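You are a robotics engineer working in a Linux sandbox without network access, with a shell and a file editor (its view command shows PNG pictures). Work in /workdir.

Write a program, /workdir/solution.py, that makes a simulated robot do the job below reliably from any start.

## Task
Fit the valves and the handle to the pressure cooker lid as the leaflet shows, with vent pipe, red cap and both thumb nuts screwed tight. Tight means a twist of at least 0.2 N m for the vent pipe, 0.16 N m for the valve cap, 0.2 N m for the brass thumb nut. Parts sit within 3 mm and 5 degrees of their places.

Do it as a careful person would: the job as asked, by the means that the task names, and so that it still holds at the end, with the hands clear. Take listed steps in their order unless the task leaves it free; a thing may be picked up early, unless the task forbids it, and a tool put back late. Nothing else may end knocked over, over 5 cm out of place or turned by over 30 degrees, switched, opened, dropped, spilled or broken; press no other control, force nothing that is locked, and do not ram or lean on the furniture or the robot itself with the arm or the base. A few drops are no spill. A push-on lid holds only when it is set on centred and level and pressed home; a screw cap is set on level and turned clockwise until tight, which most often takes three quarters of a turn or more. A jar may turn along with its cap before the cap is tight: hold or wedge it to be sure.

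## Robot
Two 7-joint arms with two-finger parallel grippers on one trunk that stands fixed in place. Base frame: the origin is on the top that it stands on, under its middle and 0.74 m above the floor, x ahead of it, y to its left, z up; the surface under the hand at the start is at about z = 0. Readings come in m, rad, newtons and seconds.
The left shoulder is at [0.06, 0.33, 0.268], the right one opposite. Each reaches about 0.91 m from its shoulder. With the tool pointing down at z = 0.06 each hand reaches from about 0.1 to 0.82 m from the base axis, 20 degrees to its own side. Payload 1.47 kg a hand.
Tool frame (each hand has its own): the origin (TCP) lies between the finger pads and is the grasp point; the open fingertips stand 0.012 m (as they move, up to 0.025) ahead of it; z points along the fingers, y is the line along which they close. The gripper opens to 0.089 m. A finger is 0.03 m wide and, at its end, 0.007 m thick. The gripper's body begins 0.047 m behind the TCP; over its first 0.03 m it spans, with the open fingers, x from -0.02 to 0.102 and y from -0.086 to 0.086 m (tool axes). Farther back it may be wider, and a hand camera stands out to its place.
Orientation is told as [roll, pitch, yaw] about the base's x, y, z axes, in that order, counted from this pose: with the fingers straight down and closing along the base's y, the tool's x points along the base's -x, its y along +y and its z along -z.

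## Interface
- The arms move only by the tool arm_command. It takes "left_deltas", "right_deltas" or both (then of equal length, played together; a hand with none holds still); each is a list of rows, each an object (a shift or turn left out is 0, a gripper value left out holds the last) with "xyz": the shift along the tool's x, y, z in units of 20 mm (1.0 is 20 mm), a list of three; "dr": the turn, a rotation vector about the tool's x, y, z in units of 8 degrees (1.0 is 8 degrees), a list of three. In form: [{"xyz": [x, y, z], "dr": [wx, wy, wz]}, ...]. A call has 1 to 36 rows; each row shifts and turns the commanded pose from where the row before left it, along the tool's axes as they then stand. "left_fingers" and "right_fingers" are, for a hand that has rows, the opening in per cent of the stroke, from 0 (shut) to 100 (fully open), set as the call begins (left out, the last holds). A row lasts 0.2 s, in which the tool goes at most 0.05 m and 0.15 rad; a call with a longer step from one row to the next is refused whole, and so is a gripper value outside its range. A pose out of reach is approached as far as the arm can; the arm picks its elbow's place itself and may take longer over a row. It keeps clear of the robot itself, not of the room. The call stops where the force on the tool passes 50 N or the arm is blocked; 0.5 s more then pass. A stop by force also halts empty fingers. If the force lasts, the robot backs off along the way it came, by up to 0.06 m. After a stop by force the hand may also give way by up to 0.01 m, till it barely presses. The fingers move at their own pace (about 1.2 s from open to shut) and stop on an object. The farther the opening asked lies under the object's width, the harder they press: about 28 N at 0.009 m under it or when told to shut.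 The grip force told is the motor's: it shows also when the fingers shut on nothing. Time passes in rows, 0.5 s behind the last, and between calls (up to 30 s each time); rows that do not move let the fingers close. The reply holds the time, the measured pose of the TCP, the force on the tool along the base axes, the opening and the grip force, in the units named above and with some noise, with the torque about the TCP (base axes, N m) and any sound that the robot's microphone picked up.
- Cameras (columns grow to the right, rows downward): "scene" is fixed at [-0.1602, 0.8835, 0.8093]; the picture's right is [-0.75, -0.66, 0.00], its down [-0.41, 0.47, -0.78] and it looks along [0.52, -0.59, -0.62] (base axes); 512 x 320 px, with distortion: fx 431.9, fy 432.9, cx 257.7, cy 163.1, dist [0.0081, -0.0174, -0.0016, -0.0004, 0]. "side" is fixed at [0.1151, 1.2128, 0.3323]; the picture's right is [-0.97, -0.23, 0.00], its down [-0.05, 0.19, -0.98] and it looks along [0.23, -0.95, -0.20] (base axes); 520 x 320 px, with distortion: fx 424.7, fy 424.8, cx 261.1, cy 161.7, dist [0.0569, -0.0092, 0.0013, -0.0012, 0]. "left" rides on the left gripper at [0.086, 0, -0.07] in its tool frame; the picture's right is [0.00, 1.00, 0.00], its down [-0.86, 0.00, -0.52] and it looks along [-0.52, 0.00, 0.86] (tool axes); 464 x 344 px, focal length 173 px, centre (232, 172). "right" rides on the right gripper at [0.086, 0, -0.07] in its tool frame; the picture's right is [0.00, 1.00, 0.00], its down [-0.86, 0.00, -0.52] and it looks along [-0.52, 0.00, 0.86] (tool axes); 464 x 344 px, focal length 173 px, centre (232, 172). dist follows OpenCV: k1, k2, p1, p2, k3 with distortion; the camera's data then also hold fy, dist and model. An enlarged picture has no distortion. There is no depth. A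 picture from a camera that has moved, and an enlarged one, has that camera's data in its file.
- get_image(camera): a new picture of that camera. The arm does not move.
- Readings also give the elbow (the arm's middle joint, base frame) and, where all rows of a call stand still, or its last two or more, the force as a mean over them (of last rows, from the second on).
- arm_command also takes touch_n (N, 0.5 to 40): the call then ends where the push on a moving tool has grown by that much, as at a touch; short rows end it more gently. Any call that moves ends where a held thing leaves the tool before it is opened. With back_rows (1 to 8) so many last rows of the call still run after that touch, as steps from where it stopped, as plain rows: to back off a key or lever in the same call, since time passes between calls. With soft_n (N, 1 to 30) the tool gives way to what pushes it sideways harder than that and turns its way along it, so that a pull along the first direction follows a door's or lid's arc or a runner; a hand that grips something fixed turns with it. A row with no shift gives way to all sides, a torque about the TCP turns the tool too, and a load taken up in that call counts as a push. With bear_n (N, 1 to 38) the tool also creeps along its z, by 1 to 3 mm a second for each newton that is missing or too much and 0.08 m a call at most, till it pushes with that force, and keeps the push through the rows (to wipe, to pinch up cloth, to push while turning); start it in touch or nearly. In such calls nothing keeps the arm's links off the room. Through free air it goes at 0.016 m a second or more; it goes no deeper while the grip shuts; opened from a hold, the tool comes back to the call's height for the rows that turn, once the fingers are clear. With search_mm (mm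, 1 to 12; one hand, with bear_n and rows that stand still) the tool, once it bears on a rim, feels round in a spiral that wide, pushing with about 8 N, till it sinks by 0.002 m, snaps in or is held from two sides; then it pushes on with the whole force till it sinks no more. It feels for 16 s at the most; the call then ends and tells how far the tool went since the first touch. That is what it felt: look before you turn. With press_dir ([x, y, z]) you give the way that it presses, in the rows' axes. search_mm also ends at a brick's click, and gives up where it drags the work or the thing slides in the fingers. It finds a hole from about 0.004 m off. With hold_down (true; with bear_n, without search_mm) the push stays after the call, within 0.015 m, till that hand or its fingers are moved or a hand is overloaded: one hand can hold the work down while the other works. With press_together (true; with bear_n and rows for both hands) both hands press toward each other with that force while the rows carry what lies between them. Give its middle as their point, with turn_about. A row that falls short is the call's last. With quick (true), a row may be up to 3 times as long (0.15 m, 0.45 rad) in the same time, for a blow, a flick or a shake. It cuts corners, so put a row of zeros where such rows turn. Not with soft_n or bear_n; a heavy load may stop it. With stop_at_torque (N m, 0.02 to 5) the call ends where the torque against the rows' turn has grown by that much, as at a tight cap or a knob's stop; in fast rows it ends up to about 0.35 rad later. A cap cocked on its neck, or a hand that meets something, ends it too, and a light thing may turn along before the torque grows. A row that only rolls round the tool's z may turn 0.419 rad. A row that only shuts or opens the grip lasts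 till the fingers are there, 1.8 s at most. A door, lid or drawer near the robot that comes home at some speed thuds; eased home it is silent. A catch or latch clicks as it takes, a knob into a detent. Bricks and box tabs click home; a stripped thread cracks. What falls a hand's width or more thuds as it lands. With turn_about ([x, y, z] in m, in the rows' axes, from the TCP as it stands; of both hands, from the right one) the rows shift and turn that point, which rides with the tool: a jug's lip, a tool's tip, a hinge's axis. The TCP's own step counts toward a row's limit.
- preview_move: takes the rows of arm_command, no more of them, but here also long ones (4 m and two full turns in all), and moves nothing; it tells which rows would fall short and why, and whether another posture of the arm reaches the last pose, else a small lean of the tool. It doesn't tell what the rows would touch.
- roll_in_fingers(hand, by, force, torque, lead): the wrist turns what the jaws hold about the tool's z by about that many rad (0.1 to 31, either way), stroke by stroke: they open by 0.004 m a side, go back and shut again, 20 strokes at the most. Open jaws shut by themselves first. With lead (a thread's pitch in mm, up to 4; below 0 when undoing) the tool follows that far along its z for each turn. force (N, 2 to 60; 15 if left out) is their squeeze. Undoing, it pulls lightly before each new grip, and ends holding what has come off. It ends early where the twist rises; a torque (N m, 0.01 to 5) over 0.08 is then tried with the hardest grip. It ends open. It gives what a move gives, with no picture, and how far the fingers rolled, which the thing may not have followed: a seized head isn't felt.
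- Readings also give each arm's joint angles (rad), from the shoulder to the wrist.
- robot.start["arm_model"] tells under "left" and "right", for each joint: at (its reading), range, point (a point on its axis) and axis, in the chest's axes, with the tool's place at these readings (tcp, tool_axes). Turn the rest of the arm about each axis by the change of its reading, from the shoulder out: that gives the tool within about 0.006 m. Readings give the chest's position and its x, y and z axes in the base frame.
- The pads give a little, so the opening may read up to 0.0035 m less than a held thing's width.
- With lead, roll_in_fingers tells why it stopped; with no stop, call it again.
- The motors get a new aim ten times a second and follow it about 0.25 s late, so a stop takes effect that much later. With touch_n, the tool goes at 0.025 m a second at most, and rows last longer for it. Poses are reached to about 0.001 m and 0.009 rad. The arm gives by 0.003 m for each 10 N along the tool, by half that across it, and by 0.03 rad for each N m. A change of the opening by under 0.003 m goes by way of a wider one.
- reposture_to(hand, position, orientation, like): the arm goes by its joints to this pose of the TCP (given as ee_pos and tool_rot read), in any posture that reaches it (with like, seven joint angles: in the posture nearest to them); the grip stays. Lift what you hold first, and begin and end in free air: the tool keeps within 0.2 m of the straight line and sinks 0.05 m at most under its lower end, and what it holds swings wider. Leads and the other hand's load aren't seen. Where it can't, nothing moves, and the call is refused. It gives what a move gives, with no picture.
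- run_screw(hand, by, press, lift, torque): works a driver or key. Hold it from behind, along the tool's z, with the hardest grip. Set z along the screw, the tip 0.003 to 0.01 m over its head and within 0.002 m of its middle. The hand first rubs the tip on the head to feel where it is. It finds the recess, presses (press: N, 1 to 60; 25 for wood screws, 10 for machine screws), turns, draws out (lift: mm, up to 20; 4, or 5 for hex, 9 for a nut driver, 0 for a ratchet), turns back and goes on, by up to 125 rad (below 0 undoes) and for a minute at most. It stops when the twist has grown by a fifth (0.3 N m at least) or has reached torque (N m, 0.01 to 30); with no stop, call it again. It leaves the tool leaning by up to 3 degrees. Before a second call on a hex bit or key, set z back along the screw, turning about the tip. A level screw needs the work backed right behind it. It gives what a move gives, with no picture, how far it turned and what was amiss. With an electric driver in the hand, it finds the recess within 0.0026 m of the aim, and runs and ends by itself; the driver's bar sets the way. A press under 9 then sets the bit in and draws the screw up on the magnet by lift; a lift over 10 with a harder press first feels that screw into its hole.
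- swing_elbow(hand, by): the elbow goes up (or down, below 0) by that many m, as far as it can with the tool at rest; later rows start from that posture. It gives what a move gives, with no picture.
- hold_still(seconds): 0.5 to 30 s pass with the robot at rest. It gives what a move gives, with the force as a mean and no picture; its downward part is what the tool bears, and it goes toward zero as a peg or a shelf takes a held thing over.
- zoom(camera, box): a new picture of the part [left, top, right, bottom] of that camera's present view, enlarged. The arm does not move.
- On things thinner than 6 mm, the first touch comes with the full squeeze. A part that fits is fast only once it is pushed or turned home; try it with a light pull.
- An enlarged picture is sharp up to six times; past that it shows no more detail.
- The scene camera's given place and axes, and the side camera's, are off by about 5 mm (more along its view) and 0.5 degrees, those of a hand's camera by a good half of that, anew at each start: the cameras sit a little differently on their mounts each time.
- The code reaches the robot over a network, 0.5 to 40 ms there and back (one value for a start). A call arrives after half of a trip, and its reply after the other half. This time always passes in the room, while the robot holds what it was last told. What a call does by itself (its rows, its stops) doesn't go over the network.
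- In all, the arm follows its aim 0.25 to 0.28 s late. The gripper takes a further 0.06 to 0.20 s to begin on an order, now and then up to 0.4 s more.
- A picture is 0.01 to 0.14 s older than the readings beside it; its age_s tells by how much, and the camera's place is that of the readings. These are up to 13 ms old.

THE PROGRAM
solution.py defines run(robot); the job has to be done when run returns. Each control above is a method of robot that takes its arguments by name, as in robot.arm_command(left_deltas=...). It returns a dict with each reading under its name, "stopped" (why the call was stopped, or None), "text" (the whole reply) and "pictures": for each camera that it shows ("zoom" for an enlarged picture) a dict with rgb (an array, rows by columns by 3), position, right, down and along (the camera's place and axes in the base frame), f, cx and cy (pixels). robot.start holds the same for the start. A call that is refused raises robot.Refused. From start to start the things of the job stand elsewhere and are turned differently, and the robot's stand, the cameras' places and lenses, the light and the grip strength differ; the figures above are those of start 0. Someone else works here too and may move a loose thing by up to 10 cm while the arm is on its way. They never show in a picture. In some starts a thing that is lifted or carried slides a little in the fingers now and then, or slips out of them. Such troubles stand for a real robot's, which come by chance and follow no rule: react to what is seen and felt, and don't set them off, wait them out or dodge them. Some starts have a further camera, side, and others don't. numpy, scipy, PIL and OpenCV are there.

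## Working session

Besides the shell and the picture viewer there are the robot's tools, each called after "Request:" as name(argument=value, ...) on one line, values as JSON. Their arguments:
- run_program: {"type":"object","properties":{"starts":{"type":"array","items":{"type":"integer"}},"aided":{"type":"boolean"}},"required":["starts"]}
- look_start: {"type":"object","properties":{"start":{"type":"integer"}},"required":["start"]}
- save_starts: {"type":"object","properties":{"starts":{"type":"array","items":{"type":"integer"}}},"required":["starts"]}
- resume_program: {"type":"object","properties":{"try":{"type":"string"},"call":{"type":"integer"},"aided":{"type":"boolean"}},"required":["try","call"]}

Start 0 reads:
t: 0.0
left_ee_pos: [0.3866, 0.5111, 0.3279]
left_tool_rot: [0.0, 0.0, 0.0]
left_contact_force: [-0.2, -0.2, -0.5]
left_moment: [-0.01, 0.05, -0.01]
left_gripper_width: 0.0887
left_finger_force: 0.0
left_joint angles: [-1.101, -0.414, 0.48, 2.107, 0.188, 1.408, 2.454]
left_elbow: [0.0474, 0.252, 0.5564]
right_ee_pos: [0.4619, 0.0293, 0.3284]
right_tool_rot: [0.0, 0.0, -0.002]
right_contact_force: [0.3, 0.4, 0.8]
right_moment: [0.0, -0.01, 0.0]
right_gripper_width: 0.0889
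right_finger_force: 0.1
right_joint angles: [0.613, 0.216, 0.136, 1.489, -0.03, 1.44, -2.391]
right_elbow: [0.1476, -0.2596, 0.545]
chest position: [-0.0001, 0.0, 0.2679]
chest axes: [[1.0, -0.0004, 0.0], [0.0004, 1.0, 0.0], [0.0, 0.0, 1.0]]
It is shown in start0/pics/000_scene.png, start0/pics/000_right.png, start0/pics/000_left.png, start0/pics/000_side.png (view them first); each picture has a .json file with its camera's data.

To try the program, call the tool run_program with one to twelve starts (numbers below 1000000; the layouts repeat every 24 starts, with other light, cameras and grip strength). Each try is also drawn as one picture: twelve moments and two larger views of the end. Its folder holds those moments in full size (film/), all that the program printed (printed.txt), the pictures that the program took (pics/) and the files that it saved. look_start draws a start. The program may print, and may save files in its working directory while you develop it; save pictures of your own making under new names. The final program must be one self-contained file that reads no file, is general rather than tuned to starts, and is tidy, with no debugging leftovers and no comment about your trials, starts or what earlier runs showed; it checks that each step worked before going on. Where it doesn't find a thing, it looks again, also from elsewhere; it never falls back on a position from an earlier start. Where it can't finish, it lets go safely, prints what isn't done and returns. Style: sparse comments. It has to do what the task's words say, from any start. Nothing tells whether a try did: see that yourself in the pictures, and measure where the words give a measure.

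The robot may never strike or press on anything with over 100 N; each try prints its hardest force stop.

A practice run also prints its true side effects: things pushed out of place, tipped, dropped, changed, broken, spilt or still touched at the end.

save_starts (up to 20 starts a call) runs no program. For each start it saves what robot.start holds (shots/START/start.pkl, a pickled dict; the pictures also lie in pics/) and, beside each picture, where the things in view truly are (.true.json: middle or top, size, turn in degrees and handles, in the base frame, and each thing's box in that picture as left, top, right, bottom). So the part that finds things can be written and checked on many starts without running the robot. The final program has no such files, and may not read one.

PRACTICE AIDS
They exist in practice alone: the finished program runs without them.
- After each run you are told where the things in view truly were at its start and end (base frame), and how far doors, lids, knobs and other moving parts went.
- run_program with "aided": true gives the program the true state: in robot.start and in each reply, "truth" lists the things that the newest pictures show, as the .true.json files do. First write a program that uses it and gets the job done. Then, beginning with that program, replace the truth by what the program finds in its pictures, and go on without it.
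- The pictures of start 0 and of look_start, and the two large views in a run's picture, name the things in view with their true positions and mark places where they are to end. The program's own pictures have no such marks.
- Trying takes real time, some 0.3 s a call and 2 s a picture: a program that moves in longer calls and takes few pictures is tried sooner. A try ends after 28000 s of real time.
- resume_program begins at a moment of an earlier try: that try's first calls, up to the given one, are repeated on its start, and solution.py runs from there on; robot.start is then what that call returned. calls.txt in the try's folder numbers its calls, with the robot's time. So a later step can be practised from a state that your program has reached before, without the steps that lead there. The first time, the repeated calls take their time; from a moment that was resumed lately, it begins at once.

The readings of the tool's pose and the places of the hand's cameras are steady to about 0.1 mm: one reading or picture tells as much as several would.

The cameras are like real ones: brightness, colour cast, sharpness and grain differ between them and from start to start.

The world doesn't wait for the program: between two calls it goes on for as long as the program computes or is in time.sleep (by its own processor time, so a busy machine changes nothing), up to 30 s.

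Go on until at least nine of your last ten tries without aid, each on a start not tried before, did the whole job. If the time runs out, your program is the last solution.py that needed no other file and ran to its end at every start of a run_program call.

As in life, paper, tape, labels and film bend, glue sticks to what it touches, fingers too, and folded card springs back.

```bash
cd /workdir; ls -laR . | head -50; cat start0/pics/*.json; nproc; free -g; python3 -V; pip list 2>/dev/null
```

```text
.:
total 16
drwxr-xr-x  4 agent agent 4096 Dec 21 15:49 .
drwxr-xr-x 22 root  root  4096 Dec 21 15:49 ..
drwxr-xr-x  2 agent agent 4096 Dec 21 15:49 pics
drwxr-xr-x  3 agent agent 4096 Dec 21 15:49 start0

./pics:
total 8
drwxr-xr-x 2 agent agent 4096 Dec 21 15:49 .
drwxr-xr-x 4 agent agent 4096 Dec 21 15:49 ..

./start0:
total 12
drwxr-xr-x 3 agent agent 4096 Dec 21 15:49 .
drwxr-xr-x 4 agent agent 4096 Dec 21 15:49 ..
drwxr-xr-x 2 agent agent 4096 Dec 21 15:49 pics

./start0/pics:
total 892
drwxr-xr-x 2 agent agent   4096 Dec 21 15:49 .
drwxr-xr-x 3 agent agent   4096 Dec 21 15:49 ..
-rw-r--r-- 1 agent agent    194 Jan  1  1970 000_left.json
-rw-r--r-- 1 agent agent 209731 Jan  1  1970 000_left.png
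-rw-r--r-- 1 agent agent    194 Jan  1  1970 000_right.json
-rw-r--r-- 1 agent agent 210388 Jan  1  1970 000_right.png
-rw-r--r-- 1 agent agent    279 Jan  1  1970 000_scene.json
-rw-r--r-- 1 agent agent 226960 Jan  1  1970 000_scene.png
-rw-r--r-- 1 agent agent    278 Jan  1  1970 000_side.json
-rw-r--r-- 1 agent agent 230350 Jan  1  1970 000_side.png
{"position": [0.3007, 0.5115, 0.398], "right": [0.0009, 1.0, 0.0021], "down": [0.8563, -0.0018, 0.5164], "along": [0.5164, 0.0014, -0.8563], "f": 172.8, "cx": 232.0, "cy": 172.0, "age_s": 0.039}{"position": [0.3757, 0.029, 0.3981], "right": [0.0011, 1.0, 0.0021], "down": [0.8563, -0.0021, 0.5165], "along": [0.5166, 0.0012, -0.8563], "f": 172.8, "cx": 232.0, "cy": 172.0, "age_s": 0.025}{"position": [-0.1602, 0.8835, 0.8093], "right": [-0.7532, -0.6578, 0.0], "down": [-0.4093, 0.4686, -0.7828], "along": [0.515, -0.5896, -0.6222], "f": 431.9, "cx": 257.7, "cy": 163.1, "fy": 432.9, "dist": [0.0081, -0.0174, -0.0016, -0.0004, 0], "model": "radial", "age_s": 0.015}{"position": [0.1151, 1.2128, 0.3323], "right": [-0.9732, -0.2298, 0.0], "down": [-0.0454, 0.1923, -0.9803], "along": [0.2253, -0.9541, -0.1975], "f": 424.7, "cx": 261.1, "cy": 161.7, "fy": 424.8, "dist": [0.0569, -0.0092, 0.0013, -0.0012, 0], "model": "radial", "age_s": 0.034}2
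               total        used        free      shared  buff/cache   available
Mem:               3           0           3           0           0           3
Swap:              0           0           0
Python 3.13.15
```

View /workdir/start0/pics/000_scene.png

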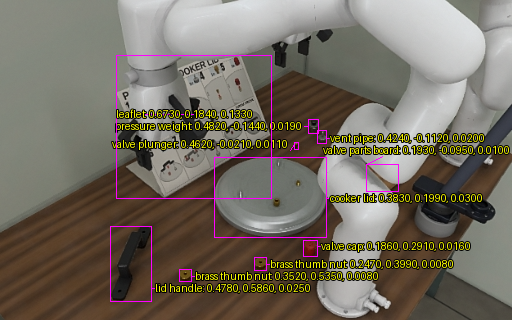

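View /workdir/start0/pics/000_right.png

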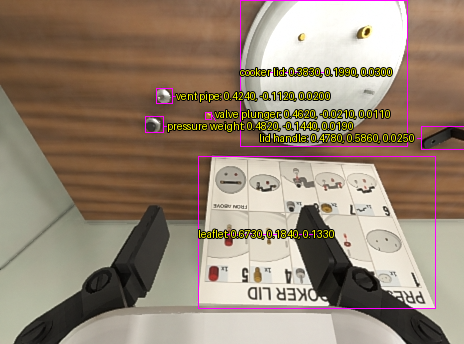

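View /workdir/start0/pics/000_left.png

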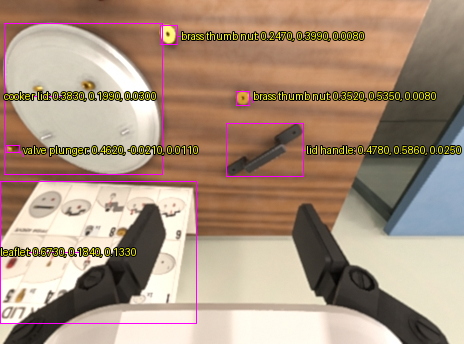

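View /workdir/start0/pics/000_side.png

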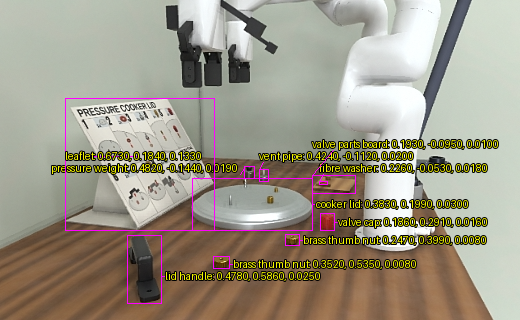

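Request:
save_starts(starts=[0,1,2,3,4,5,6,7,8,9,10,11])

```text
shots/0: start.pkl, pics/000_scene.true.json, pics/000_right.true.json, pics/000_left.true.json, pics/000_side.true.json
shots/1: start.pkl, pics/000_scene.true.json, pics/000_right.true.json, pics/000_left.true.json, pics/000_side.true.json
shots/2: start.pkl, pics/000_scene.true.json, pics/000_right.true.json, pics/000_left.true.json, pics/000_side.true.json
shots/3: start.pkl, pics/000_scene.true.json, pics/000_right.true.json, pics/000_left.true.json, pics/000_side.true.json
shots/4: start.pkl, pics/000_scene.true.json, pics/000_right.true.json, pics/000_left.true.json, pics/000_side.true.json
shots/5: start.pkl, pics/000_scene.true.json, pics/000_right.true.json, pics/000_left.true.json, pics/000_side.true.json
shots/6: start.pkl, pics/000_scene.true.json, pics/000_right.true.json, pics/000_left.true.json, pics/000_side.true.json
shots/7: start.pkl, pics/000_scene.true.json, pics/000_right.true.json, pics/000_left.true.json, pics/000_side.true.json
shots/8: start.pkl, pics/000_scene.true.json, pics/000_right.true.json, pics/000_left.true.json, pics/000_side.true.json
shots/9: start.pkl, pics/000_scene.true.json, pics/000_right.true.json, pics/000_left.true.json, pics/000_side.true.json
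shots/10: start.pkl, pics/000_scene.true.json, pics/000_right.true.json, pics/000_left.true.json, pics/000_side.true.json
shots/11: start.pkl, pics/000_scene.true.json, pics/000_right.true.json, pics/000_left.true.json, pics/000_side.true.json
```

```bash
cd /workdir; ls -R shots | head -40; cat shots/0/pics/*.true.json
```

```text
shots:
0
1
10
11
2
3
4
5
6
7
8
9

shots/0:
pics
start.pkl

shots/0/pics:
000_left.json
000_left.png
000_left.true.json
000_right.json
000_right.png
000_right.true.json
000_scene.json
000_scene.png
000_scene.true.json
000_side.json
000_side.png
000_side.true.json

shots/1:
pics
start.pkl

shots/1/pics:
000_left.json
000_left.png
000_left.true.json
{"time_s": 0.0, "things": [{"name": "cooker lid", "centre": [0.383, 0.199, 0.03], "size": [0.304, 0.304, 0.06], "yaw": 93.0, "tilt": 0, "foot_top_z": [0.0, 0.06], "box": [4, 23, 162, 174]}, {"name": "fibre washer", "centre": [0.226, -0.053, 0.018], "size": [0.026, 0.026, 0.004], "yaw": -96.0, "tilt": 0, "foot_top_z": [0.016, 0.02]}, {"name": "pressure weight", "centre": [0.482, -0.144, 0.019], "size": [0.032, 0.032, 0.037], "yaw": 157.0, "tilt": 0, "foot_top_z": [0.0, 0.037]}, {"name": "valve plunger", "centre": [0.462, -0.021, 0.011], "size": [0.013, 0.013, 0.022], "yaw": -110.0, "tilt": 0, "foot_top_z": [0.0, 0.023], "box": [6, 145, 19, 152]}, {"name": "lid handle", "centre": [0.478, 0.586, 0.025], "size": [0.208, 0.03, 0.05], "yaw": -55.0, "tilt": 0, "foot_top_z": [0.0, 0.05], "box": [226, 123, 303, 176]}, {"name": "vent pipe", "centre": [0.424, -0.112, 0.02], "size": [0.027, 0.027, 0.039], "yaw": 164.0, "tilt": 0, "foot_top_z": [0.0, 0.039]}, {"name": "valve cap", "centre": [0.186, 0.291, 0.016], "size": [0.028, 0.028, 0.031], "yaw": 116.0, "tilt": 0, "foot_top_z": [0.0, 0.031]}, {"name": "brass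 thumb nut", "centre": [0.247, 0.399, 0.008], "size": [0.026, 0.025, 0.015], "yaw": -4.0, "tilt": 0, "foot_top_z": [0.0, 0.015], "box": [160, 25, 177, 44]}, {"name": "brass thumb nut", "centre": [0.352, 0.535, 0.008], "size": [0.026, 0.025, 0.015], "yaw": 14.0, "tilt": 0, "foot_top_z": [0.0, 0.015], "box": [236, 91, 249, 105]}, {"name": "leaflet", "centre": [0.673, 0.184, 0.133], "size": [0.42, 0.193, 0.265], "yaw": -93.0, "tilt": 0, "foot_top_z": [0.0, 0.265], "box": [0, 181, 196, 323]}, {"name": "valve parts board", "centre": [0.193, -0.095, 0.01], "size": [0.15, 0.11, 0.02], "yaw": -96.0, "tilt": 0, "foot_top_z": [0.0, 0.02]}]}{"time_s": 0.0, "things": [{"name": "cooker lid", "centre": [0.383, 0.199, 0.03], "size": [0.304, 0.304, 0.06], "yaw": 93.0, "tilt": 0, "foot_top_z": [0.0, 0.06], "box": [240, 0, 407, 146]}, {"name": "fibre washer", "centre": [0.226, -0.053, 0.018], "size": [0.026, 0.026, 0.004], "yaw": -96.0, "tilt": 0, "foot_top_z": [0.016, 0.02]}, {"name": "pressure weight", "centre": [0.482, -0.144, 0.019], "size": [0.032, 0.032, 0.037], "yaw": 157.0, "tilt": 0, "foot_top_z": [0.0, 0.037], "box": [145, 116, 163, 132]}, {"name": "valve plunger", "centre": [0.462, -0.021, 0.011], "size": [0.013, 0.013, 0.022], "yaw": -110.0, "tilt": 0, "foot_top_z": [0.0, 0.023], "box": [205, 112, 211, 119]}, {"name": "lid handle", "centre": [0.478, 0.586, 0.025], "size": [0.208, 0.03, 0.05], "yaw": -55.0, "tilt": 0, "foot_top_z": [0.0, 0.05], "box": [421, 126, 464, 149]}, {"name": "vent pipe", "centre": [0.424, -0.112, 0.02], "size": [0.027, 0.027, 0.039], "yaw": 164.0, "tilt": 0, "foot_top_z": [0.0, 0.039], "box": [156, 88, 172, 103]}, {"name": "valve cap", "centre": [0.186, 0.291, 0.016], "size": [0.028, 0.028, 0.031], "yaw": 116.0, "tilt": 0, "foot_top_z": [0.0, 0.031]}, {"name":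 "brass thumb nut", "centre": [0.247, 0.399, 0.008], "size": [0.026, 0.025, 0.015], "yaw": -4.0, "tilt": 0, "foot_top_z": [0.0, 0.015]}, {"name": "brass thumb nut", "centre": [0.352, 0.535, 0.008], "size": [0.026, 0.025, 0.015], "yaw": 14.0, "tilt": 0, "foot_top_z": [0.0, 0.015]}, {"name": "leaflet", "centre": [0.673, 0.184, 0.133], "size": [0.42, 0.193, 0.265], "yaw": -93.0, "tilt": 0, "foot_top_z": [0.0, 0.265], "box": [198, 156, 435, 308]}, {"name": "valve parts board", "centre": [0.193, -0.095, 0.01], "size": [0.15, 0.11, 0.02], "yaw": -96.0, "tilt": 0, "foot_top_z": [0.0, 0.02]}]}{"time_s": 0.0, "things": [{"name": "cooker lid", "centre": [0.383, 0.199, 0.03], "size": [0.304, 0.304, 0.06], "yaw": 93.0, "tilt": 0, "foot_top_z": [0.0, 0.06], "box": [214, 157, 326, 237]}, {"name": "fibre washer", "centre": [0.226, -0.053, 0.018], "size": [0.026, 0.026, 0.004], "yaw": -96.0, "tilt": 0, "foot_top_z": [0.016, 0.02]}, {"name": "pressure weight", "centre": [0.482, -0.144, 0.019], "size": [0.032, 0.032, 0.037], "yaw": 157.0, "tilt": 0, "foot_top_z": [0.0, 0.037], "box": [308, 119, 318, 133]}, {"name": "valve plunger", "centre": [0.462, -0.021, 0.011], "size": [0.013, 0.013, 0.022], "yaw": -110.0, "tilt": 0, "foot_top_z": [0.0, 0.023], "box": [294, 142, 298, 149]}, {"name": "lid handle", "centre": [0.478, 0.586, 0.025], "size": [0.208, 0.03, 0.05], "yaw": -55.0, "tilt": 0, "foot_top_z": [0.0, 0.05], "box": [110, 226, 151, 301]}, {"name": "vent pipe", "centre": [0.424, -0.112, 0.02], "size": [0.027, 0.027, 0.039], "yaw": 164.0, "tilt": 0, "foot_top_z": [0.0, 0.039], "box": [317, 130, 326, 143]}, {"name": "valve cap", "centre": [0.186, 0.291, 0.016], "size": [0.028, 0.028, 0.031], "yaw": 116.0, "tilt": 0, "foot_top_z": [0.0, 0.031], "box": [303, 240, 317, 256]}, {"name": "brass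 thumb nut", "centre": [0.247, 0.399, 0.008], "size": [0.026, 0.025, 0.015], "yaw": -4.0, "tilt": 0, "foot_top_z": [0.0, 0.015], "box": [254, 257, 266, 270]}, {"name": "brass thumb nut", "centre": [0.352, 0.535, 0.008], "size": [0.026, 0.025, 0.015], "yaw": 14.0, "tilt": 0, "foot_top_z": [0.0, 0.015], "box": [179, 269, 191, 281]}, {"name": "leaflet", "centre": [0.673, 0.184, 0.133], "size": [0.42, 0.193, 0.265], "yaw": -93.0, "tilt": 0, "foot_top_z": [0.0, 0.265], "box": [116, 55, 271, 198]}, {"name": "valve parts board", "centre": [0.193, -0.095, 0.01], "size": [0.15, 0.11, 0.02], "yaw": -96.0, "tilt": 0, "foot_top_z": [0.0, 0.02], "box": [366, 164, 398, 191]}]}{"time_s": 0.0, "things": [{"name": "cooker lid", "centre": [0.383, 0.199, 0.03], "size": [0.304, 0.304, 0.06], "yaw": 93.0, "tilt": 0, "foot_top_z": [0.0, 0.06], "box": [192, 178, 312, 230]}, {"name": "fibre washer", "centre": [0.226, -0.053, 0.018], "size": [0.026, 0.026, 0.004], "yaw": -96.0, "tilt": 0, "foot_top_z": [0.016, 0.02], "box": [319, 181, 327, 184]}, {"name": "pressure weight", "centre": [0.482, -0.144, 0.019], "size": [0.032, 0.032, 0.037], "yaw": 157.0, "tilt": 0, "foot_top_z": [0.0, 0.037], "box": [244, 166, 254, 178]}, {"name": "valve plunger", "centre": [0.462, -0.021, 0.011], "size": [0.013, 0.013, 0.022], "yaw": -110.0, "tilt": 0, "foot_top_z": [0.0, 0.023]}, {"name": "lid handle", "centre": [0.478, 0.586, 0.025], "size": [0.208, 0.03, 0.05], "yaw": -55.0, "tilt": 0, "foot_top_z": [0.0, 0.05], "box": [127, 235, 161, 303]}, {"name": "vent pipe", "centre": [0.424, -0.112, 0.02], "size": [0.027, 0.027, 0.039], "yaw": 164.0, "tilt": 0, "foot_top_z": [0.0, 0.039], "box": [259, 169, 268, 181]}, {"name": "valve cap", "centre": [0.186, 0.291, 0.016], "size": [0.028, 0.028, 0.031], "yaw": 116.0, "tilt":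 0, "foot_top_z": [0.0, 0.031], "box": [320, 213, 334, 230]}, {"name": "brass thumb nut", "centre": [0.247, 0.399, 0.008], "size": [0.026, 0.025, 0.015], "yaw": -4.0, "tilt": 0, "foot_top_z": [0.0, 0.015], "box": [285, 234, 299, 245]}, {"name": "brass thumb nut", "centre": [0.352, 0.535, 0.008], "size": [0.026, 0.025, 0.015], "yaw": 14.0, "tilt": 0, "foot_top_z": [0.0, 0.015], "box": [213, 256, 229, 268]}, {"name": "leaflet", "centre": [0.673, 0.184, 0.133], "size": [0.42, 0.193, 0.265], "yaw": -93.0, "tilt": 0, "foot_top_z": [0.0, 0.265], "box": [65, 98, 214, 230]}, {"name": "valve parts board", "centre": [0.193, -0.095, 0.01], "size": [0.15, 0.11, 0.02], "yaw": -96.0, "tilt": 0, "foot_top_z": [0.0, 0.02], "box": [312, 175, 355, 193]}]}
```

Request:
save_starts(starts=[12,13,14,15,16,17,18,19,20,21,22,23])

```text
shots/12: start.pkl, pics/000_scene.true.json, pics/000_right.true.json, pics/000_left.true.json, pics/000_side.true.json
shots/13: start.pkl, pics/000_scene.true.json, pics/000_right.true.json, pics/000_left.true.json, pics/000_side.true.json
shots/14: start.pkl, pics/000_scene.true.json, pics/000_right.true.json, pics/000_left.true.json, pics/000_side.true.json
shots/15: start.pkl, pics/000_scene.true.json, pics/000_right.true.json, pics/000_left.true.json, pics/000_side.true.json
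shots/16: start.pkl, pics/000_scene.true.json, pics/000_right.true.json, pics/000_left.true.json, pics/000_side.true.json
shots/17: start.pkl, pics/000_scene.true.json, pics/000_right.true.json, pics/000_left.true.json, pics/000_side.true.json
shots/18: start.pkl, pics/000_scene.true.json, pics/000_right.true.json, pics/000_left.true.json, pics/000_side.true.json
shots/19: start.pkl, pics/000_scene.true.json, pics/000_right.true.json, pics/000_left.true.json, pics/000_side.true.json
shots/20: start.pkl, pics/000_scene.true.json, pics/000_right.true.json, pics/000_left.true.json, pics/000_side.true.json
shots/21: start.pkl, pics/000_scene.true.json, pics/000_right.true.json, pics/000_left.true.json, pics/000_side.true.json
shots/22: start.pkl, pics/000_scene.true.json, pics/000_right.true.json, pics/000_left.true.json, pics/000_side.true.json
shots/23: start.pkl, pics/000_scene.true.json, pics/000_right.true.json, pics/000_left.true.json, pics/000_side.true.json
```

```bash
cd /workdir; cat > show.py <<'E'
import pickle, json, sys, numpy as np
for s in range(24):
    d=pickle.load(open(f'shots/{s}/start.pkl','rb'))
    if s==0:
        for k,v in d.items():
            if k!='pictures': print(k,repr(v))
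        for k,v in d['pictures'].items(): print(k,{a:b for a,b in v.items() if a!='rgb'})
    t=json.load(open(f'shots/{s}/pics/000_scene.true.json'))
    print('---',s,list(d['pictures']),d['left_ee_pos'],d['right_ee_pos'], np.round(d['pictures']['scene']['position'],2))
    print('  ','; '.join(f"{x['name']} {x['centre'][:2]} {x['yaw']}" for x in t['things']))
E
python3 show.py
```

```text
stopped None
text 't: 0.0\nleft_ee_pos: [0.3866, 0.5111, 0.3279]\nleft_tool_rot: [0.0, 0.0, 0.0]\nleft_contact_force: [-0.2, -0.2, -0.5]\nleft_moment: [-0.01, 0.05, -0.01]\nleft_gripper_width: 0.0887\nleft_finger_force: 0.0\nleft_joint angles: [-1.101, -0.414, 0.48, 2.107, 0.188, 1.408, 2.454]\nleft_elbow: [0.0474, 0.252, 0.5564]\nright_ee_pos: [0.4619, 0.0293, 0.3284]\nright_tool_rot: [0.0, 0.0, -0.002]\nright_contact_force: [0.3, 0.4, 0.8]\nright_moment: [0.0, -0.01, 0.0]\nright_gripper_width: 0.0889\nright_finger_force: 0.1\nright_joint angles: [0.613, 0.216, 0.136, 1.489, -0.03, 1.44, -2.391]\nright_elbow: [0.1476, -0.2596, 0.545]\nchest position: [-0.0001, 0.0, 0.2679]\nchest axes: [[1.0, -0.0004, 0.0], [0.0004, 1.0, 0.0], [0.0, 0.0, 1.0]]'
t 0.0
left_ee_pos [0.3866, 0.5111, 0.3279]
left_tool_rot [0.0, 0.0, 0.0]
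left_contact_force [-0.2, -0.2, -0.5]
left_moment [-0.01, 0.05, -0.01]
left_gripper_width 0.0887
left_finger_force 0.0
left_joint angles [-1.101, -0.414, 0.48, 2.107, 0.188, 1.408, 2.454]
left_elbow [0.0474, 0.252, 0.5564]
right_ee_pos [0.4619, 0.0293, 0.3284]
right_tool_rot [0.0, 0.0, -0.002]
right_contact_force [0.3, 0.4, 0.8]
right_moment [0.0, -0.01, 0.0]
right_gripper_width 0.0889
right_finger_force 0.1
right_joint angles [0.613, 0.216, 0.136, 1.489, -0.03, 1.44, -2.391]
right_elbow [0.1476, -0.2596, 0.545]
chest position [-0.0001, 0.0, 0.2679]
chest axes [[1.0, -0.0004, 0.0], [0.0004, 1.0, 0.0], [0.0, 0.0, 1.0]]
arm_model {'left': {'at': [-1.10095, -0.41347, 0.47997, 2.10714, 0.18902, 1.40848, 2.45411], 'range': [[-3.05433, 3.05433], [-2.02458, 2.05949], [-3.05433, 3.05433], [-0.05236, 3.15905], [-3.05433, 3.05433], [-1.65806, 3.10669], [-3.05433, 3.05433]], 'point': [[0.06, 0.33, 0.0], [0.06, 0.33, 0.0], [0.0067, 0.225, 0.2683], [0.0476, 0.2521, 0.2871], [0.3277, 0.463, 0.3068], [0.3277, 0.463, 0.3068], [0.3864, 0.5112, 0.2099]], 'axis': [[0.0, 0.0, -1.0], [-0.8917, 0.4527, 0.0], [0.1819, 0.3583, -0.9157], [-0.5996, 0.7785, 0.1855], [-0.7629, -0.626, 0.1615], [-0.6343, 0.7731, 0.0001], [0.0, -0.0001, 1.0]], 'slides': [False, False, False, False, False, False, False], 'tcp': [0.3864, 0.5112, 0.0601], 'tool_axes': [[-1.0, 0.0004, 0.0], [0.0004, 1.0, 0.0001], [0.0, 0.0001, -1.0]]}, 'right': {'at': [0.61244, 0.2159, 0.13683, 1.48842, -0.0295, 1.43937, -2.3911], 'range': [[-3.05433, 3.05433], [-2.02458, 2.05949], [-3.05433, 3.05433], [-0.05236, 3.15905], [-3.05433, 3.05433], [-1.65806, 3.10669], [-3.05433, 3.05433]], 'point': [[0.06, -0.33, 0.0], [0.06, -0.33, 0.0], [0.1114, -0.2939, 0.2862], [0.1488, -0.2588, 0.2751], [0.4063, -0.0222, 0.307], [0.4063, -0.0222, 0.307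], [0.4619, 0.0296, 0.21]], 'axis': [[0.0, 0.0, 1.0], [-0.5749, 0.8182, 0.0], [0.1753, 0.1232, 0.9768], [-0.6785, 0.734, 0.0292], [0.7254, 0.6757, -0.1311], [-0.6816, 0.7317, -0.0001], [0.0001, 0.0, -1.0]], 'slides': [False, False, False, False, False, False, False], 'tcp': [0.4619, 0.0296, 0.0602], 'tool_axes': [[-1.0, 0.0005, -0.0001], [0.0005, 1.0, 0.0], [0.0001, 0.0, -1.0]]}}
scene {'position': array([-0.1602,  0.8835,  0.8093]), 'right': array([-0.7532, -0.6578,  0.    ]), 'down': array([-0.4093,  0.4686, -0.7828]), 'along': array([ 0.515 , -0.5896, -0.6222]), 'f': 431.9, 'cx': 257.7, 'cy': 163.1, 'fy': 432.9, 'dist': array([ 0.0081, -0.0174, -0.0016, -0.0004,  0.    ]), 'model': 'radial', 'age_s': 0.015}
right {'position': array([0.3757, 0.029 , 0.3981]), 'right': array([0.0011, 1.    , 0.0021]), 'down': array([ 0.8563, -0.0021,  0.5165]), 'along': array([ 0.5166,  0.0012, -0.8563]), 'f': 172.8, 'cx': 232.0, 'cy': 172.0, 'age_s': 0.025}
left {'position': array([0.3007, 0.5115, 0.398 ]), 'right': array([9.0e-04, 1.0e+00, 2.1e-03]), 'down': array([ 0.8563, -0.0018,  0.5164]), 'along': array([ 0.5164,  0.0014, -0.8563]), 'f': 172.8, 'cx': 232.0, 'cy': 172.0, 'age_s': 0.039}
side {'position': array([0.1151, 1.2128, 0.3323]), 'right': array([-0.9732, -0.2298,  0.    ]), 'down': array([-0.0454,  0.1923, -0.9803]), 'along': array([ 0.2253, -0.9541, -0.1975]), 'f': 424.7, 'cx': 261.1, 'cy': 161.7, 'fy': 424.8, 'dist': array([ 0.0569, -0.0092,  0.0013, -0.0012,  0.    ]), 'model': 'radial', 'age_s': 0.034}
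--- 0 ['scene', 'right', 'left', 'side'] [0.3866, 0.5111, 0.3279] [0.4619, 0.0293, 0.3284] [-0.16  0.88  0.81]
   cooker lid [0.383, 0.199] 93.0; fibre washer [0.226, -0.053] -96.0; pressure weight [0.482, -0.144] 157.0; valve plunger [0.462, -0.021] -110.0; lid handle [0.478, 0.586] -55.0; vent pipe [0.424, -0.112] 164.0; valve cap [0.186, 0.291] 116.0; brass thumb nut [0.247, 0.399] -4.0; brass thumb nut [0.352, 0.535] 14.0; leaflet [0.673, 0.184] -93.0; valve parts board [0.193, -0.095] -96.0
--- 1 ['scene', 'right', 'left', 'side'] [0.4591, -0.0586, 0.2278] [0.3013, -0.4061, 0.2539] [ 0.54 -0.87  0.85]
   cooker lid [0.383, -0.241] 135.0; fibre washer [0.529, -0.376] -45.0; pressure weight [0.369, -0.525] -145.0; valve plunger [0.647, -0.419] 41.0; lid handle [0.043, -0.2] -135.0; vent pipe [0.6, -0.345] 137.0; valve cap [0.638, -0.287] 164.0; brass thumb nut [0.197, 0.148] 130.0; brass thumb nut [0.178, 0.058] -83.0; leaflet [0.622, 0.023] -52.0; valve parts board [0.541, -0.428] -45.0
--- 2 ['scene', 'right', 'left', 'side'] [0.3892, -0.0445, 0.3358] [0.36, -0.5302, 0.3414] [ 0.96 -0.48  0.79]
   cooker lid [0.388, -0.136] 131.0; fibre washer [0.536, -0.401] -47.0; pressure weight [0.684, -0.399] -72.0; valve plunger [0.637, -0.506] -51.0; lid handle [0.164, 0.057] 122.0; vent pipe [0.604, -0.312] -118.0; valve cap [0.348, -0.401] -19.0; brass thumb nut [0.142, -0.067] 15.0; brass thumb nut [0.196, -0.229] 2.0; leaflet [0.586, 0.099] -45.0; valve parts board [0.547, -0.453] -47.0
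--- 3 ['scene', 'right', 'left', 'side'] [0.4627, -0.0089, 0.3344] [0.4727, -0.4057, 0.2644] [-0.28 -0.07  0.72]
   cooker lid [0.445, -0.174] 135.0; fibre washer [0.501, -0.414] -41.0; pressure weight [0.744, -0.206] -91.0; valve plunger [0.73, -0.314] -111.0; lid handle [0.215, 0.011] -133.0; vent pipe [0.594, -0.379] -147.0; valve cap [0.683, -0.419] -55.0; brass thumb nut [0.217, -0.293] 88.0; brass thumb nut [0.102, 0.022] -122.0; valve parts board [0.516, -0.464] -41.0; leaflet [0.604, 0.043] -45.0
--- 4 ['scene', 'right', 'left', 'side'] [0.4625, -0.0217, 0.3176] [0.4079, -0.4663, 0.3095] [ 0.83 -0.31  0.94]
   cooker lid [0.37, -0.241] 136.0; fibre washer [0.458, -0.447] -45.0; pressure weight [0.584, -0.392] -82.0; valve plunger [0.603, -0.5] -99.0; lid handle [0.152, 0.086] -91.0; vent pipe [0.3, -0.542] 105.0; valve cap [0.568, -0.314] 129.0; brass thumb nut [0.314, -0.02] 17.0; brass thumb nut [0.058, -0.118] -160.0; leaflet [0.537, -0.008] -46.0; valve parts board [0.47, -0.498] -45.0
--- 5 ['scene', 'right', 'left', 'side'] [0.4154, 0.3286, 0.2696] [0.3901, -0.0328, 0.2913] [-0.27 -0.1   0.89]
   cooker lid [0.346, 0.112] 37.0; fibre washer [0.143, -0.115] -139.0; pressure weight [0.225, -0.092] -167.0; valve plunger [0.262, -0.131] 112.0; lid handle [0.591, 0.345] -72.0; vent pipe [0.088, 0.048] 153.0; valve cap [0.024, -0.212] -49.0; brass thumb nut [0.556, 0.208] -102.0; brass thumb nut [0.171, 0.325] 125.0; leaflet [0.637, -0.031] -135.0; valve parts board [0.091, -0.123] -139.0
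--- 6 ['scene', 'right', 'left', 'side'] [0.3887, -0.0471, 0.3106] [0.3761, -0.4009, 0.3173] [ 0.78 -0.49  0.93]
   cooker lid [0.327, -0.139] 136.0; fibre washer [0.525, -0.38] -26.0; pressure weight [0.569, -0.254] -17.0; valve plunger [0.434, -0.314] -171.0; lid handle [0.205, 0.056] 53.0; vent pipe [0.348, -0.492] 144.0; valve cap [0.464, -0.566] 36.0; brass thumb nut [-0.006, -0.146] 75.0; brass thumb nut [0.045, -0.127] 124.0; leaflet [0.552, 0.032] -43.0; valve parts board [0.553, -0.424] -26.0
--- 7 ['scene', 'right', 'left', 'side'] [0.4623, 0.0168, 0.2471] [0.3931, -0.3615, 0.2969] [-0.08  0.18  0.88]
   cooker lid [0.313, -0.151] 129.0; fibre washer [0.44, -0.397] -47.0; pressure weight [0.59, -0.303] -85.0; valve plunger [0.543, -0.278] 81.0; lid handle [0.132, 0.105] -138.0; vent pipe [0.472, -0.487] 3.0; valve cap [0.477, -0.281] 13.0; brass thumb nut [-0.017, -0.246] -140.0; brass thumb nut [0.122, -0.018] -74.0; leaflet [0.544, 0.019] -45.0; valve parts board [0.451, -0.449] -47.0
--- 8 ['scene', 'right', 'left', 'side'] [0.4623, -0.0227, 0.2668] [0.4069, -0.4949, 0.2762] [ 0.91 -0.57  0.68]
   cooker lid [0.401, -0.125] 137.0; fibre washer [0.536, -0.375] -47.0; pressure weight [0.424, -0.454] 166.0; valve plunger [0.592, -0.22] 169.0; lid handle [0.171, 0.041] 165.0; vent pipe [0.551, -0.243] 151.0; valve cap [0.509, -0.448] -94.0; brass thumb nut [0.161, -0.288] 3.0; brass thumb nut [0.094, -0.191] -56.0; leaflet [0.601, 0.067] -44.0; valve parts board [0.546, -0.427] -47.0
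--- 9 ['scene', 'right', 'left', 'side'] [0.4624, -0.0233, 0.3225] [0.448, -0.4603, 0.2642] [ 0.92 -0.51  0.75]
   cooker lid [0.416, -0.148] 131.0; fibre washer [0.551, -0.418] -73.0; pressure weight [0.633, -0.211] 58.0; valve plunger [0.688, -0.288] 75.0; lid handle [0.174, 0.03] -49.0; vent pipe [0.617, -0.284] -123.0; valve cap [0.26, -0.338] -121.0; brass thumb nut [0.32, 0.109] 58.0; brass thumb nut [0.15, -0.071] 165.0; valve parts board [0.537, -0.47] -73.0; leaflet [0.632, 0.042] -47.0
--- 10 ['scene', 'right', 'left', 'side'] [0.4627, 0.0116, 0.323] [0.3525, -0.2997, 0.3296] [ 0.7 -0.6  0.9]
   cooker lid [0.379, -0.161] 132.0; fibre washer [0.538, -0.392] -50.0; pressure weight [0.692, -0.365] 161.0; valve plunger [0.372, -0.441] 147.0; lid handle [0.117, 0.154] 112.0; vent pipe [0.63, -0.241] -143.0; valve cap [0.587, -0.329] 15.0; brass thumb nut [0.17, -0.254] -55.0; brass thumb nut [0.21, -0.056] 63.0; leaflet [0.682, -0.033] -38.0; valve parts board [0.546, -0.444] -50.0
--- 11 ['scene', 'right', 'left', 'side'] [0.4628, -0.0012, 0.3486] [0.2329, -0.6913, 0.3054] [ 0.36 -0.84  0.92]
   cooker lid [0.383, -0.163] 132.0; fibre washer [0.529, -0.395] -50.0; pressure weight [0.741, -0.384] -103.0; valve plunger [0.523, -0.309] -115.0; lid handle [0.137, 0.029] -46.0; vent pipe [0.604, -0.264] -164.0; valve cap [0.638, -0.389] 22.0; brass thumb nut [0.157, -0.234] -2.0; brass thumb nut [0.298, 0.056] -39.0; leaflet [0.607, 0.06] -42.0
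--- 12 ['scene', 'right', 'left', 'side'] [0.4626, 0.0164, 0.2855] [0.422, -0.4025, 0.3418] [ 0.63 -0.73  0.81]
   cooker lid [0.394, -0.17] 133.0; fibre washer [0.626, -0.348] -51.0; pressure weight [0.662, -0.218] -95.0; valve plunger [0.399, -0.455] -80.0; lid handle [0.092, 0.151] 99.0; vent pipe [0.597, -0.253] -177.0; valve cap [0.262, -0.307] 67.0; brass thumb nut [0.294, 0.083] -86.0; brass thumb nut [0.096, -0.139] -166.0; leaflet [0.664, 0.003] -49.0; valve parts board [0.633, -0.401] -51.0
--- 13 ['scene', 'right', 'left', 'side'] [0.4622, -0.026, 0.2926] [0.403, -0.4053, 0.2946] [ 0.39 -0.82  0.8 ]
   cooker lid [0.347, -0.129] 136.0; fibre washer [0.449, -0.371] -79.0; pressure weight [0.63, -0.275] 20.0; valve plunger [0.542, -0.212] 110.0; lid handle [0.1, 0.128] 124.0; vent pipe [0.695, -0.345] 52.0; valve cap [0.566, -0.305] -97.0; brass thumb nut [0.247, 0.09] -107.0; brass thumb nut [0.073, -0.201] 159.0; leaflet [0.571, 0.067] -45.0; valve parts board [0.431, -0.421] -79.0
--- 14 ['scene', 'right', 'left', 'side'] [0.5081, -0.0127, 0.2852] [0.4391, -0.3392, 0.3045] [-0.2   0.11  0.87]
   cooker lid [0.405, -0.138] 137.0; fibre washer [0.501, -0.409] -78.0; pressure weight [0.605, -0.214] 55.0; valve plunger [0.653, -0.467] -150.0; lid handle [0.131, 0.097] 120.0; vent pipe [0.713, -0.448] 43.0; valve cap [0.544, -0.349] -125.0; brass thumb nut [0.229, -0.327] 95.0; brass thumb nut [0.186, -0.066] -17.0; leaflet [0.627, 0.051] -46.0; valve parts board [0.483, -0.459] -78.0
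--- 15 ['scene', 'right', 'left', 'side'] [0.4539, -0.0897, 0.2986] [0.3326, -0.4177, 0.3524] [ 0.5  -0.94  0.75]
   cooker lid [0.408, -0.182] 139.0; fibre washer [0.545, -0.381] -52.0; pressure weight [0.445, -0.544] 72.0; valve plunger [0.635, -0.225] 91.0; lid handle [0.313, 0.033] 44.0; vent pipe [0.481, -0.458] -108.0; valve cap [0.627, -0.52] -50.0; brass thumb nut [0.133, 0.042] -140.0; brass thumb nut [0.184, -0.31] -118.0; leaflet [0.67, -0.001] -49.0; valve parts board [0.551, -0.433] -52.0
--- 16 ['scene', 'right', 'left', 'side'] [0.4618, 0.0303, 0.3383] [0.3609, -0.2897, 0.325] [ 0.44 -0.9   0.63]
   cooker lid [0.384, -0.158] 56.0; fibre washer [0.453, -0.439] -23.0; pressure weight [0.596, -0.27] 171.0; valve plunger [0.271, -0.332] -97.0; lid handle [0.292, 0.058] 47.0; vent pipe [0.612, -0.418] -86.0; valve cap [0.666, -0.385] -84.0; brass thumb nut [0.217, 0.08] 114.0; brass thumb nut [0.113, 0.026] -117.0; leaflet [0.609, 0.074] -46.0; valve parts board [0.484, -0.482] -23.0
--- 17 ['scene', 'right', 'left', 'side'] [0.461, -0.0373, 0.2267] [0.3908, -0.4198, 0.304] [ 0.91 -0.56  0.86]
   cooker lid [0.321, -0.252] 140.0; fibre washer [0.545, -0.384] -52.0; pressure weight [0.458, -0.521] 120.0; valve plunger [0.459, -0.346] -140.0; lid handle [0.175, -0.009] 37.0; vent pipe [0.535, -0.471] -79.0; valve cap [0.482, -0.627] 108.0; brass thumb nut [0.121, 0.032] -107.0; brass thumb nut [0.06, -0.202] -145.0; leaflet [0.53, -0.022] -41.0; valve parts board [0.551, -0.437] -52.0
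--- 18 ['scene', 'right', 'left', 'side'] [0.4628, 0.0146, 0.3201] [0.4383, -0.4101, 0.3474] [ 0.27 -0.85  0.64]
   cooker lid [0.329, -0.166] 135.0; fibre washer [0.48, -0.408] -73.0; pressure weight [0.52, -0.334] -93.0; valve plunger [0.471, -0.309] -7.0; lid handle [0.157, 0.111] -56.0; vent pipe [0.19, -0.312] 107.0; valve cap [0.566, -0.244] -41.0; brass thumb nut [0.114, -0.217] -138.0; brass thumb nut [0.18, -0.016] 150.0; leaflet [0.546, 0.018] -46.0; valve parts board [0.466, -0.459] -73.0
--- 19 ['scene', 'right', 'left', 'side'] [0.3447, 0.4737, 0.3455] [0.386, 0.067, 0.3077] [-0.19 -0.23  0.99]
   cooker lid [0.352, 0.257] 89.0; fibre washer [0.263, 0.04] -96.0; pressure weight [0.031, 0.189] 94.0; valve plunger [0.14, 0.108] 45.0; lid handle [0.428, 0.515] -17.0; vent pipe [0.098, 0.058] -146.0; valve cap [0.248, -0.126] 2.0; brass thumb nut [0.151, 0.451] -41.0; brass thumb nut [0.231, 0.494] 69.0; valve parts board [0.23, -0.002] -96.0; leaflet [0.626, 0.231] -92.0
--- 20 ['scene', 'right', 'left', 'side'] [0.3699, 0.3689, 0.3031] [0.4608, 0.043, 0.256] [0.24 0.95 0.79]
   cooker lid [0.281, 0.178] -3.0; fibre washer [0.322, -0.035] -91.0; pressure weight [0.382, -0.152] 0.0; valve plunger [0.415, -0.036] 33.0; lid handle [0.332, 0.527] -52.0; vent pipe [0.119, -0.021] 161.0; valve cap [0.235, -0.225] 49.0; brass thumb nut [0.482, 0.311] 85.0; brass thumb nut [0.461, 0.499] 126.0; valve parts board [0.294, -0.08] -91.0; leaflet [0.649, 0.314] -85.0
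--- 21 ['scene', 'right', 'left', 'side'] [0.4934, 0.0234, 0.3442] [0.4013, -0.3016, 0.2763] [ 0.9  -0.44  0.71]
   cooker lid [0.323, -0.117] -134.0; fibre washer [0.372, -0.368] -45.0; pressure weight [0.558, -0.19] -169.0; valve plunger [0.54, -0.281] 163.0; lid handle [0.08, 0.116] 111.0; vent pipe [0.581, -0.35] -161.0; valve cap [0.304, -0.4] -20.0; brass thumb nut [0.293, 0.155] -86.0; brass thumb nut [0.218, 0.063] -50.0; leaflet [0.591, 0.067] -40.0; valve parts board [0.385, -0.42] -45.0
--- 22 ['scene', 'right', 'left', 'side'] [0.402, 0.499, 0.2677] [0.3843, 0.0752, 0.3079] [-0.27  0.81  0.64]
   cooker lid [0.285, 0.224] 89.0; fibre washer [0.242, -0.015] -93.0; valve plunger [0.121, 0.043] -116.0; lid handle [0.344, 0.435] 179.0; vent pipe [0.199, -0.197] 1.0; valve cap [0.173, -0.161] 167.0; brass thumb nut [0.19, 0.418] -13.0; brass thumb nut [0.285, 0.493] -123.0; leaflet [0.565, 0.183] -89.0; valve parts board [0.211, -0.059] -93.0
--- 23 ['scene', 'right', 'left', 'side'] [0.3867, -0.0612, 0.2954] [0.3885, -0.5098, 0.2888] [ 0.57 -0.82  0.89]
   cooker lid [0.357, -0.244] 136.0; fibre washer [0.446, -0.445] -38.0; pressure weight [0.657, -0.327] -157.0; valve plunger [0.628, -0.497] -42.0; lid handle [0.211, 0.055] 114.0; vent pipe [0.566, -0.452] -93.0; valve cap [0.415, -0.476] 158.0; brass thumb nut [0.078, -0.241] -117.0; brass thumb nut [0.129, -0.008] -57.0; valve parts board [0.464, -0.494] -38.0; leaflet [0.622, -0.056] -42.0
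```

```bash
cd /workdir; cat > solution.py <<'E'
import numpy as np
def run(robot):
    r=robot.zoom(camera='right',box=[190,150,330,255])
    print(r['text']); print({k:{a:b for a,b in v.items() if a!='rgb'} for k,v in r['pictures'].items()}, r['pictures']['zoom']['rgb'].shape)
    r=robot.zoom(camera='right',box=[190,150,440,330])
    r=robot.zoom(camera='right',box=[240,0,410,140])
    r=robot.zoom(camera='side',box=[60,90,220,235])
    r=robot.zoom(camera='side',box=[185,150,365,240])
    r=robot.zoom(camera='side',box=[235,155,285,190])
    r=robot.arm_command(right_deltas=[{"xyz":[0,1,0]}]*3)
    print(r['text']); print(r.keys()); print(r['pictures'].keys())
    r=robot.preview_move(right_deltas=[{"xyz":[0,10,0]},{"xyz":[0,30,0]}])
    print(r)
E
```

```text
(no output)
```

Request:
run_program(starts=[0])

```text
start 0: the program ran to its end; ended at 1 s after 8 calls; force stops 0; side effects: none; picture: runs/003_start0/film.png
truly, at the start (base frame, m): cooker lid middle [0.383, 0.199, 0.03], turned 93.0 degrees; fibre washer middle [0.226, -0.053, 0.018], turned -96.0 degrees; pressure weight middle [0.482, -0.144, 0.019], turned 157.0 degrees; valve plunger middle [0.462, -0.021, 0.011], turned -110.0 degrees; lid handle middle [0.478, 0.586, 0.025], turned -55.0 degrees; vent pipe middle [0.424, -0.112, 0.02], turned 164.0 degrees; valve cap middle [0.186, 0.291, 0.016], turned 116.0 degrees; brass thumb nut middle [0.247, 0.399, 0.008], turned -4.0 degrees; brass thumb nut middle [0.352, 0.535, 0.008], turned 14.0 degrees; leaflet middle [0.673, 0.184, 0.133], turned -93.0 degrees; valve parts board middle [0.193, -0.095, 0.01], turned -96.0 degrees
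truly, at the end (base frame, m): cooker lid middle [0.383, 0.199, 0.03], turned 93.0 degrees; fibre washer middle [0.226, -0.053, 0.018], turned -96.0 degrees; pressure weight middle [0.482, -0.144, 0.019], turned 157.0 degrees; valve plunger middle [0.462, -0.021, 0.011], turned -110.0 degrees; lid handle middle [0.478, 0.586, 0.025], turned -55.0 degrees; vent pipe middle [0.424, -0.112, 0.02], turned 164.0 degrees; valve cap middle [0.186, 0.291, 0.016], turned 116.0 degrees; brass thumb nut middle [0.247, 0.399, 0.008], turned -4.0 degrees; brass thumb nut middle [0.352, 0.535, 0.008], turned 14.0 degrees; leaflet middle [0.673, 0.184, 0.133], turned -93.0 degrees
3.28 times; it has an f, cx and cy of its own
{'zoom': {'position': array([0.3759, 0.0291, 0.3981]), 'right': array([9.e-04, 1.e+00, 2.e-03]), 'down': array([ 0.856 , -0.0018,  0.5169]), 'along': array([ 0.517 ,  0.0013, -0.856 ]), 'f': 566.1, 'cx': 140.3, 'cy': 72.1, 'age_s': 0.018}} (344, 464, 3)
t: 1.4
left_ee_pos: [0.3863, 0.5113, 0.328]
left_tool_rot: [0.0, 0.0, 0.0]
left_contact_force: [-0.3, 0.2, -0.1]
left_moment: [0.0, 0.02, -0.03]
left_gripper_width: 0.0887
left_finger_force: 0.0
left_joint angles: [-1.101, -0.414, 0.48, 2.107, 0.188, 1.408, 2.454]
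left_elbow: [0.0474, 0.252, 0.5564]
right_ee_pos: [0.4612, 0.0914, 0.3284]
right_tool_rot: [0.0, -0.001, -0.002]
right_contact_force: [0.2, 0.2, -0.5]
right_moment: [0.01, 0.01, 0.01]
right_gripper_width: 0.0889
right_finger_force: 0.0
right_joint angles: [0.684, 0.389, 0.173, 1.25, -0.066, 1.508, -2.292]
right_elbow: [0.1796, -0.2204, 0.5172]
right joints allow a turn about the tool's z of: [5.585, -0.873]
chest position: [-0.0001, 0.0, 0.2679]
chest axes: [[1.0, 0.0, 0.0], [0.0, 1.0, 0.0], [0.0, 0.0, 1.0]]
dict_keys(['stopped', 'text', 't', 'left_ee_pos', 'left_tool_rot', 'left_contact_force', 'left_moment', 'left_gripper_width', 'left_finger_force', 'left_joint angles', 'left_elbow', 'right_ee_pos', 'right_tool_rot', 'right_contact_force', 'right_moment', 'right_gripper_width', 'right_finger_force', 'right_joint angles', 'right_elbow', "right joints allow a turn about the tool's z of", 'chest position', 'chest axes', 'pictures'])
dict_keys([])
{'stopped': None, 'text': 'right hand would fall short: row 1, 2 (row 1: the arm is stretched; short by 0.113 m and 0.0 rad; no clear posture reaches the last pose from here)', 'right hand would fall short': 'row 1, 2 (row 1: the arm is stretched; short by 0.113 m and 0.0 rad; no clear posture reaches the last pose from here)', 'pictures': {}}
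```

```bash
cd /workdir; ls -R runs | head -60; cat runs/003_start0/calls.txt; cat runs/003_start0/printed.txt | head -20
```

```text
runs:
003_start0

runs/003_start0:
calls.txt
film
film.png
pics
printed.txt
solution.py

runs/003_start0/film:
00_0s.png
01_0s.png
02_0s.png
03_0s.png
04_0s.png
05_0s.png
06_1s.png
07_1s.png
08_1s.png
09_1s.png
10_1s.png
11_1s.png

runs/003_start0/pics:
000_left.json
000_left.png
000_right.json
000_right.png
000_scene.json
000_scene.png
000_side.json
000_side.png
001_zoom.json
001_zoom.png
002_zoom.json
002_zoom.png
003_zoom.json
003_zoom.png
004_zoom.json
004_zoom.png
005_zoom.json
005_zoom.png
006_zoom.json
006_zoom.png
1 0.1 s zoom
2 0.1 s zoom
3 0.2 s zoom
4 0.2 s zoom
5 0.2 s zoom
6 0.3 s zoom
7 1.4 s arm_command
8 1.5 s preview_move
3.28 times; it has an f, cx and cy of its own
{'zoom': {'position': array([0.3759, 0.0291, 0.3981]), 'right': array([9.e-04, 1.e+00, 2.e-03]), 'down': array([ 0.856 , -0.0018,  0.5169]), 'along': array([ 0.517 ,  0.0013, -0.856 ]), 'f': 566.1, 'cx': 140.3, 'cy': 72.1, 'age_s': 0.018}} (344, 464, 3)
t: 1.4
left_ee_pos: [0.3863, 0.5113, 0.328]
left_tool_rot: [0.0, 0.0, 0.0]
left_contact_force: [-0.3, 0.2, -0.1]
left_moment: [0.0, 0.02, -0.03]
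left_gripper_width: 0.0887
left_finger_force: 0.0
left_joint angles: [-1.101, -0.414, 0.48, 2.107, 0.188, 1.408, 2.454]
left_elbow: [0.0474, 0.252, 0.5564]
right_ee_pos: [0.4612, 0.0914, 0.3284]
right_tool_rot: [0.0, -0.001, -0.002]
right_contact_force: [0.2, 0.2, -0.5]
right_moment: [0.01, 0.01, 0.01]
right_gripper_width: 0.0889
right_finger_force: 0.0
right_joint angles: [0.684, 0.389, 0.173, 1.25, -0.066, 1.508, -2.292]
right_elbow: [0.1796, -0.2204, 0.5172]
right joints allow a turn about the tool's z of: [5.585, -0.873]
```

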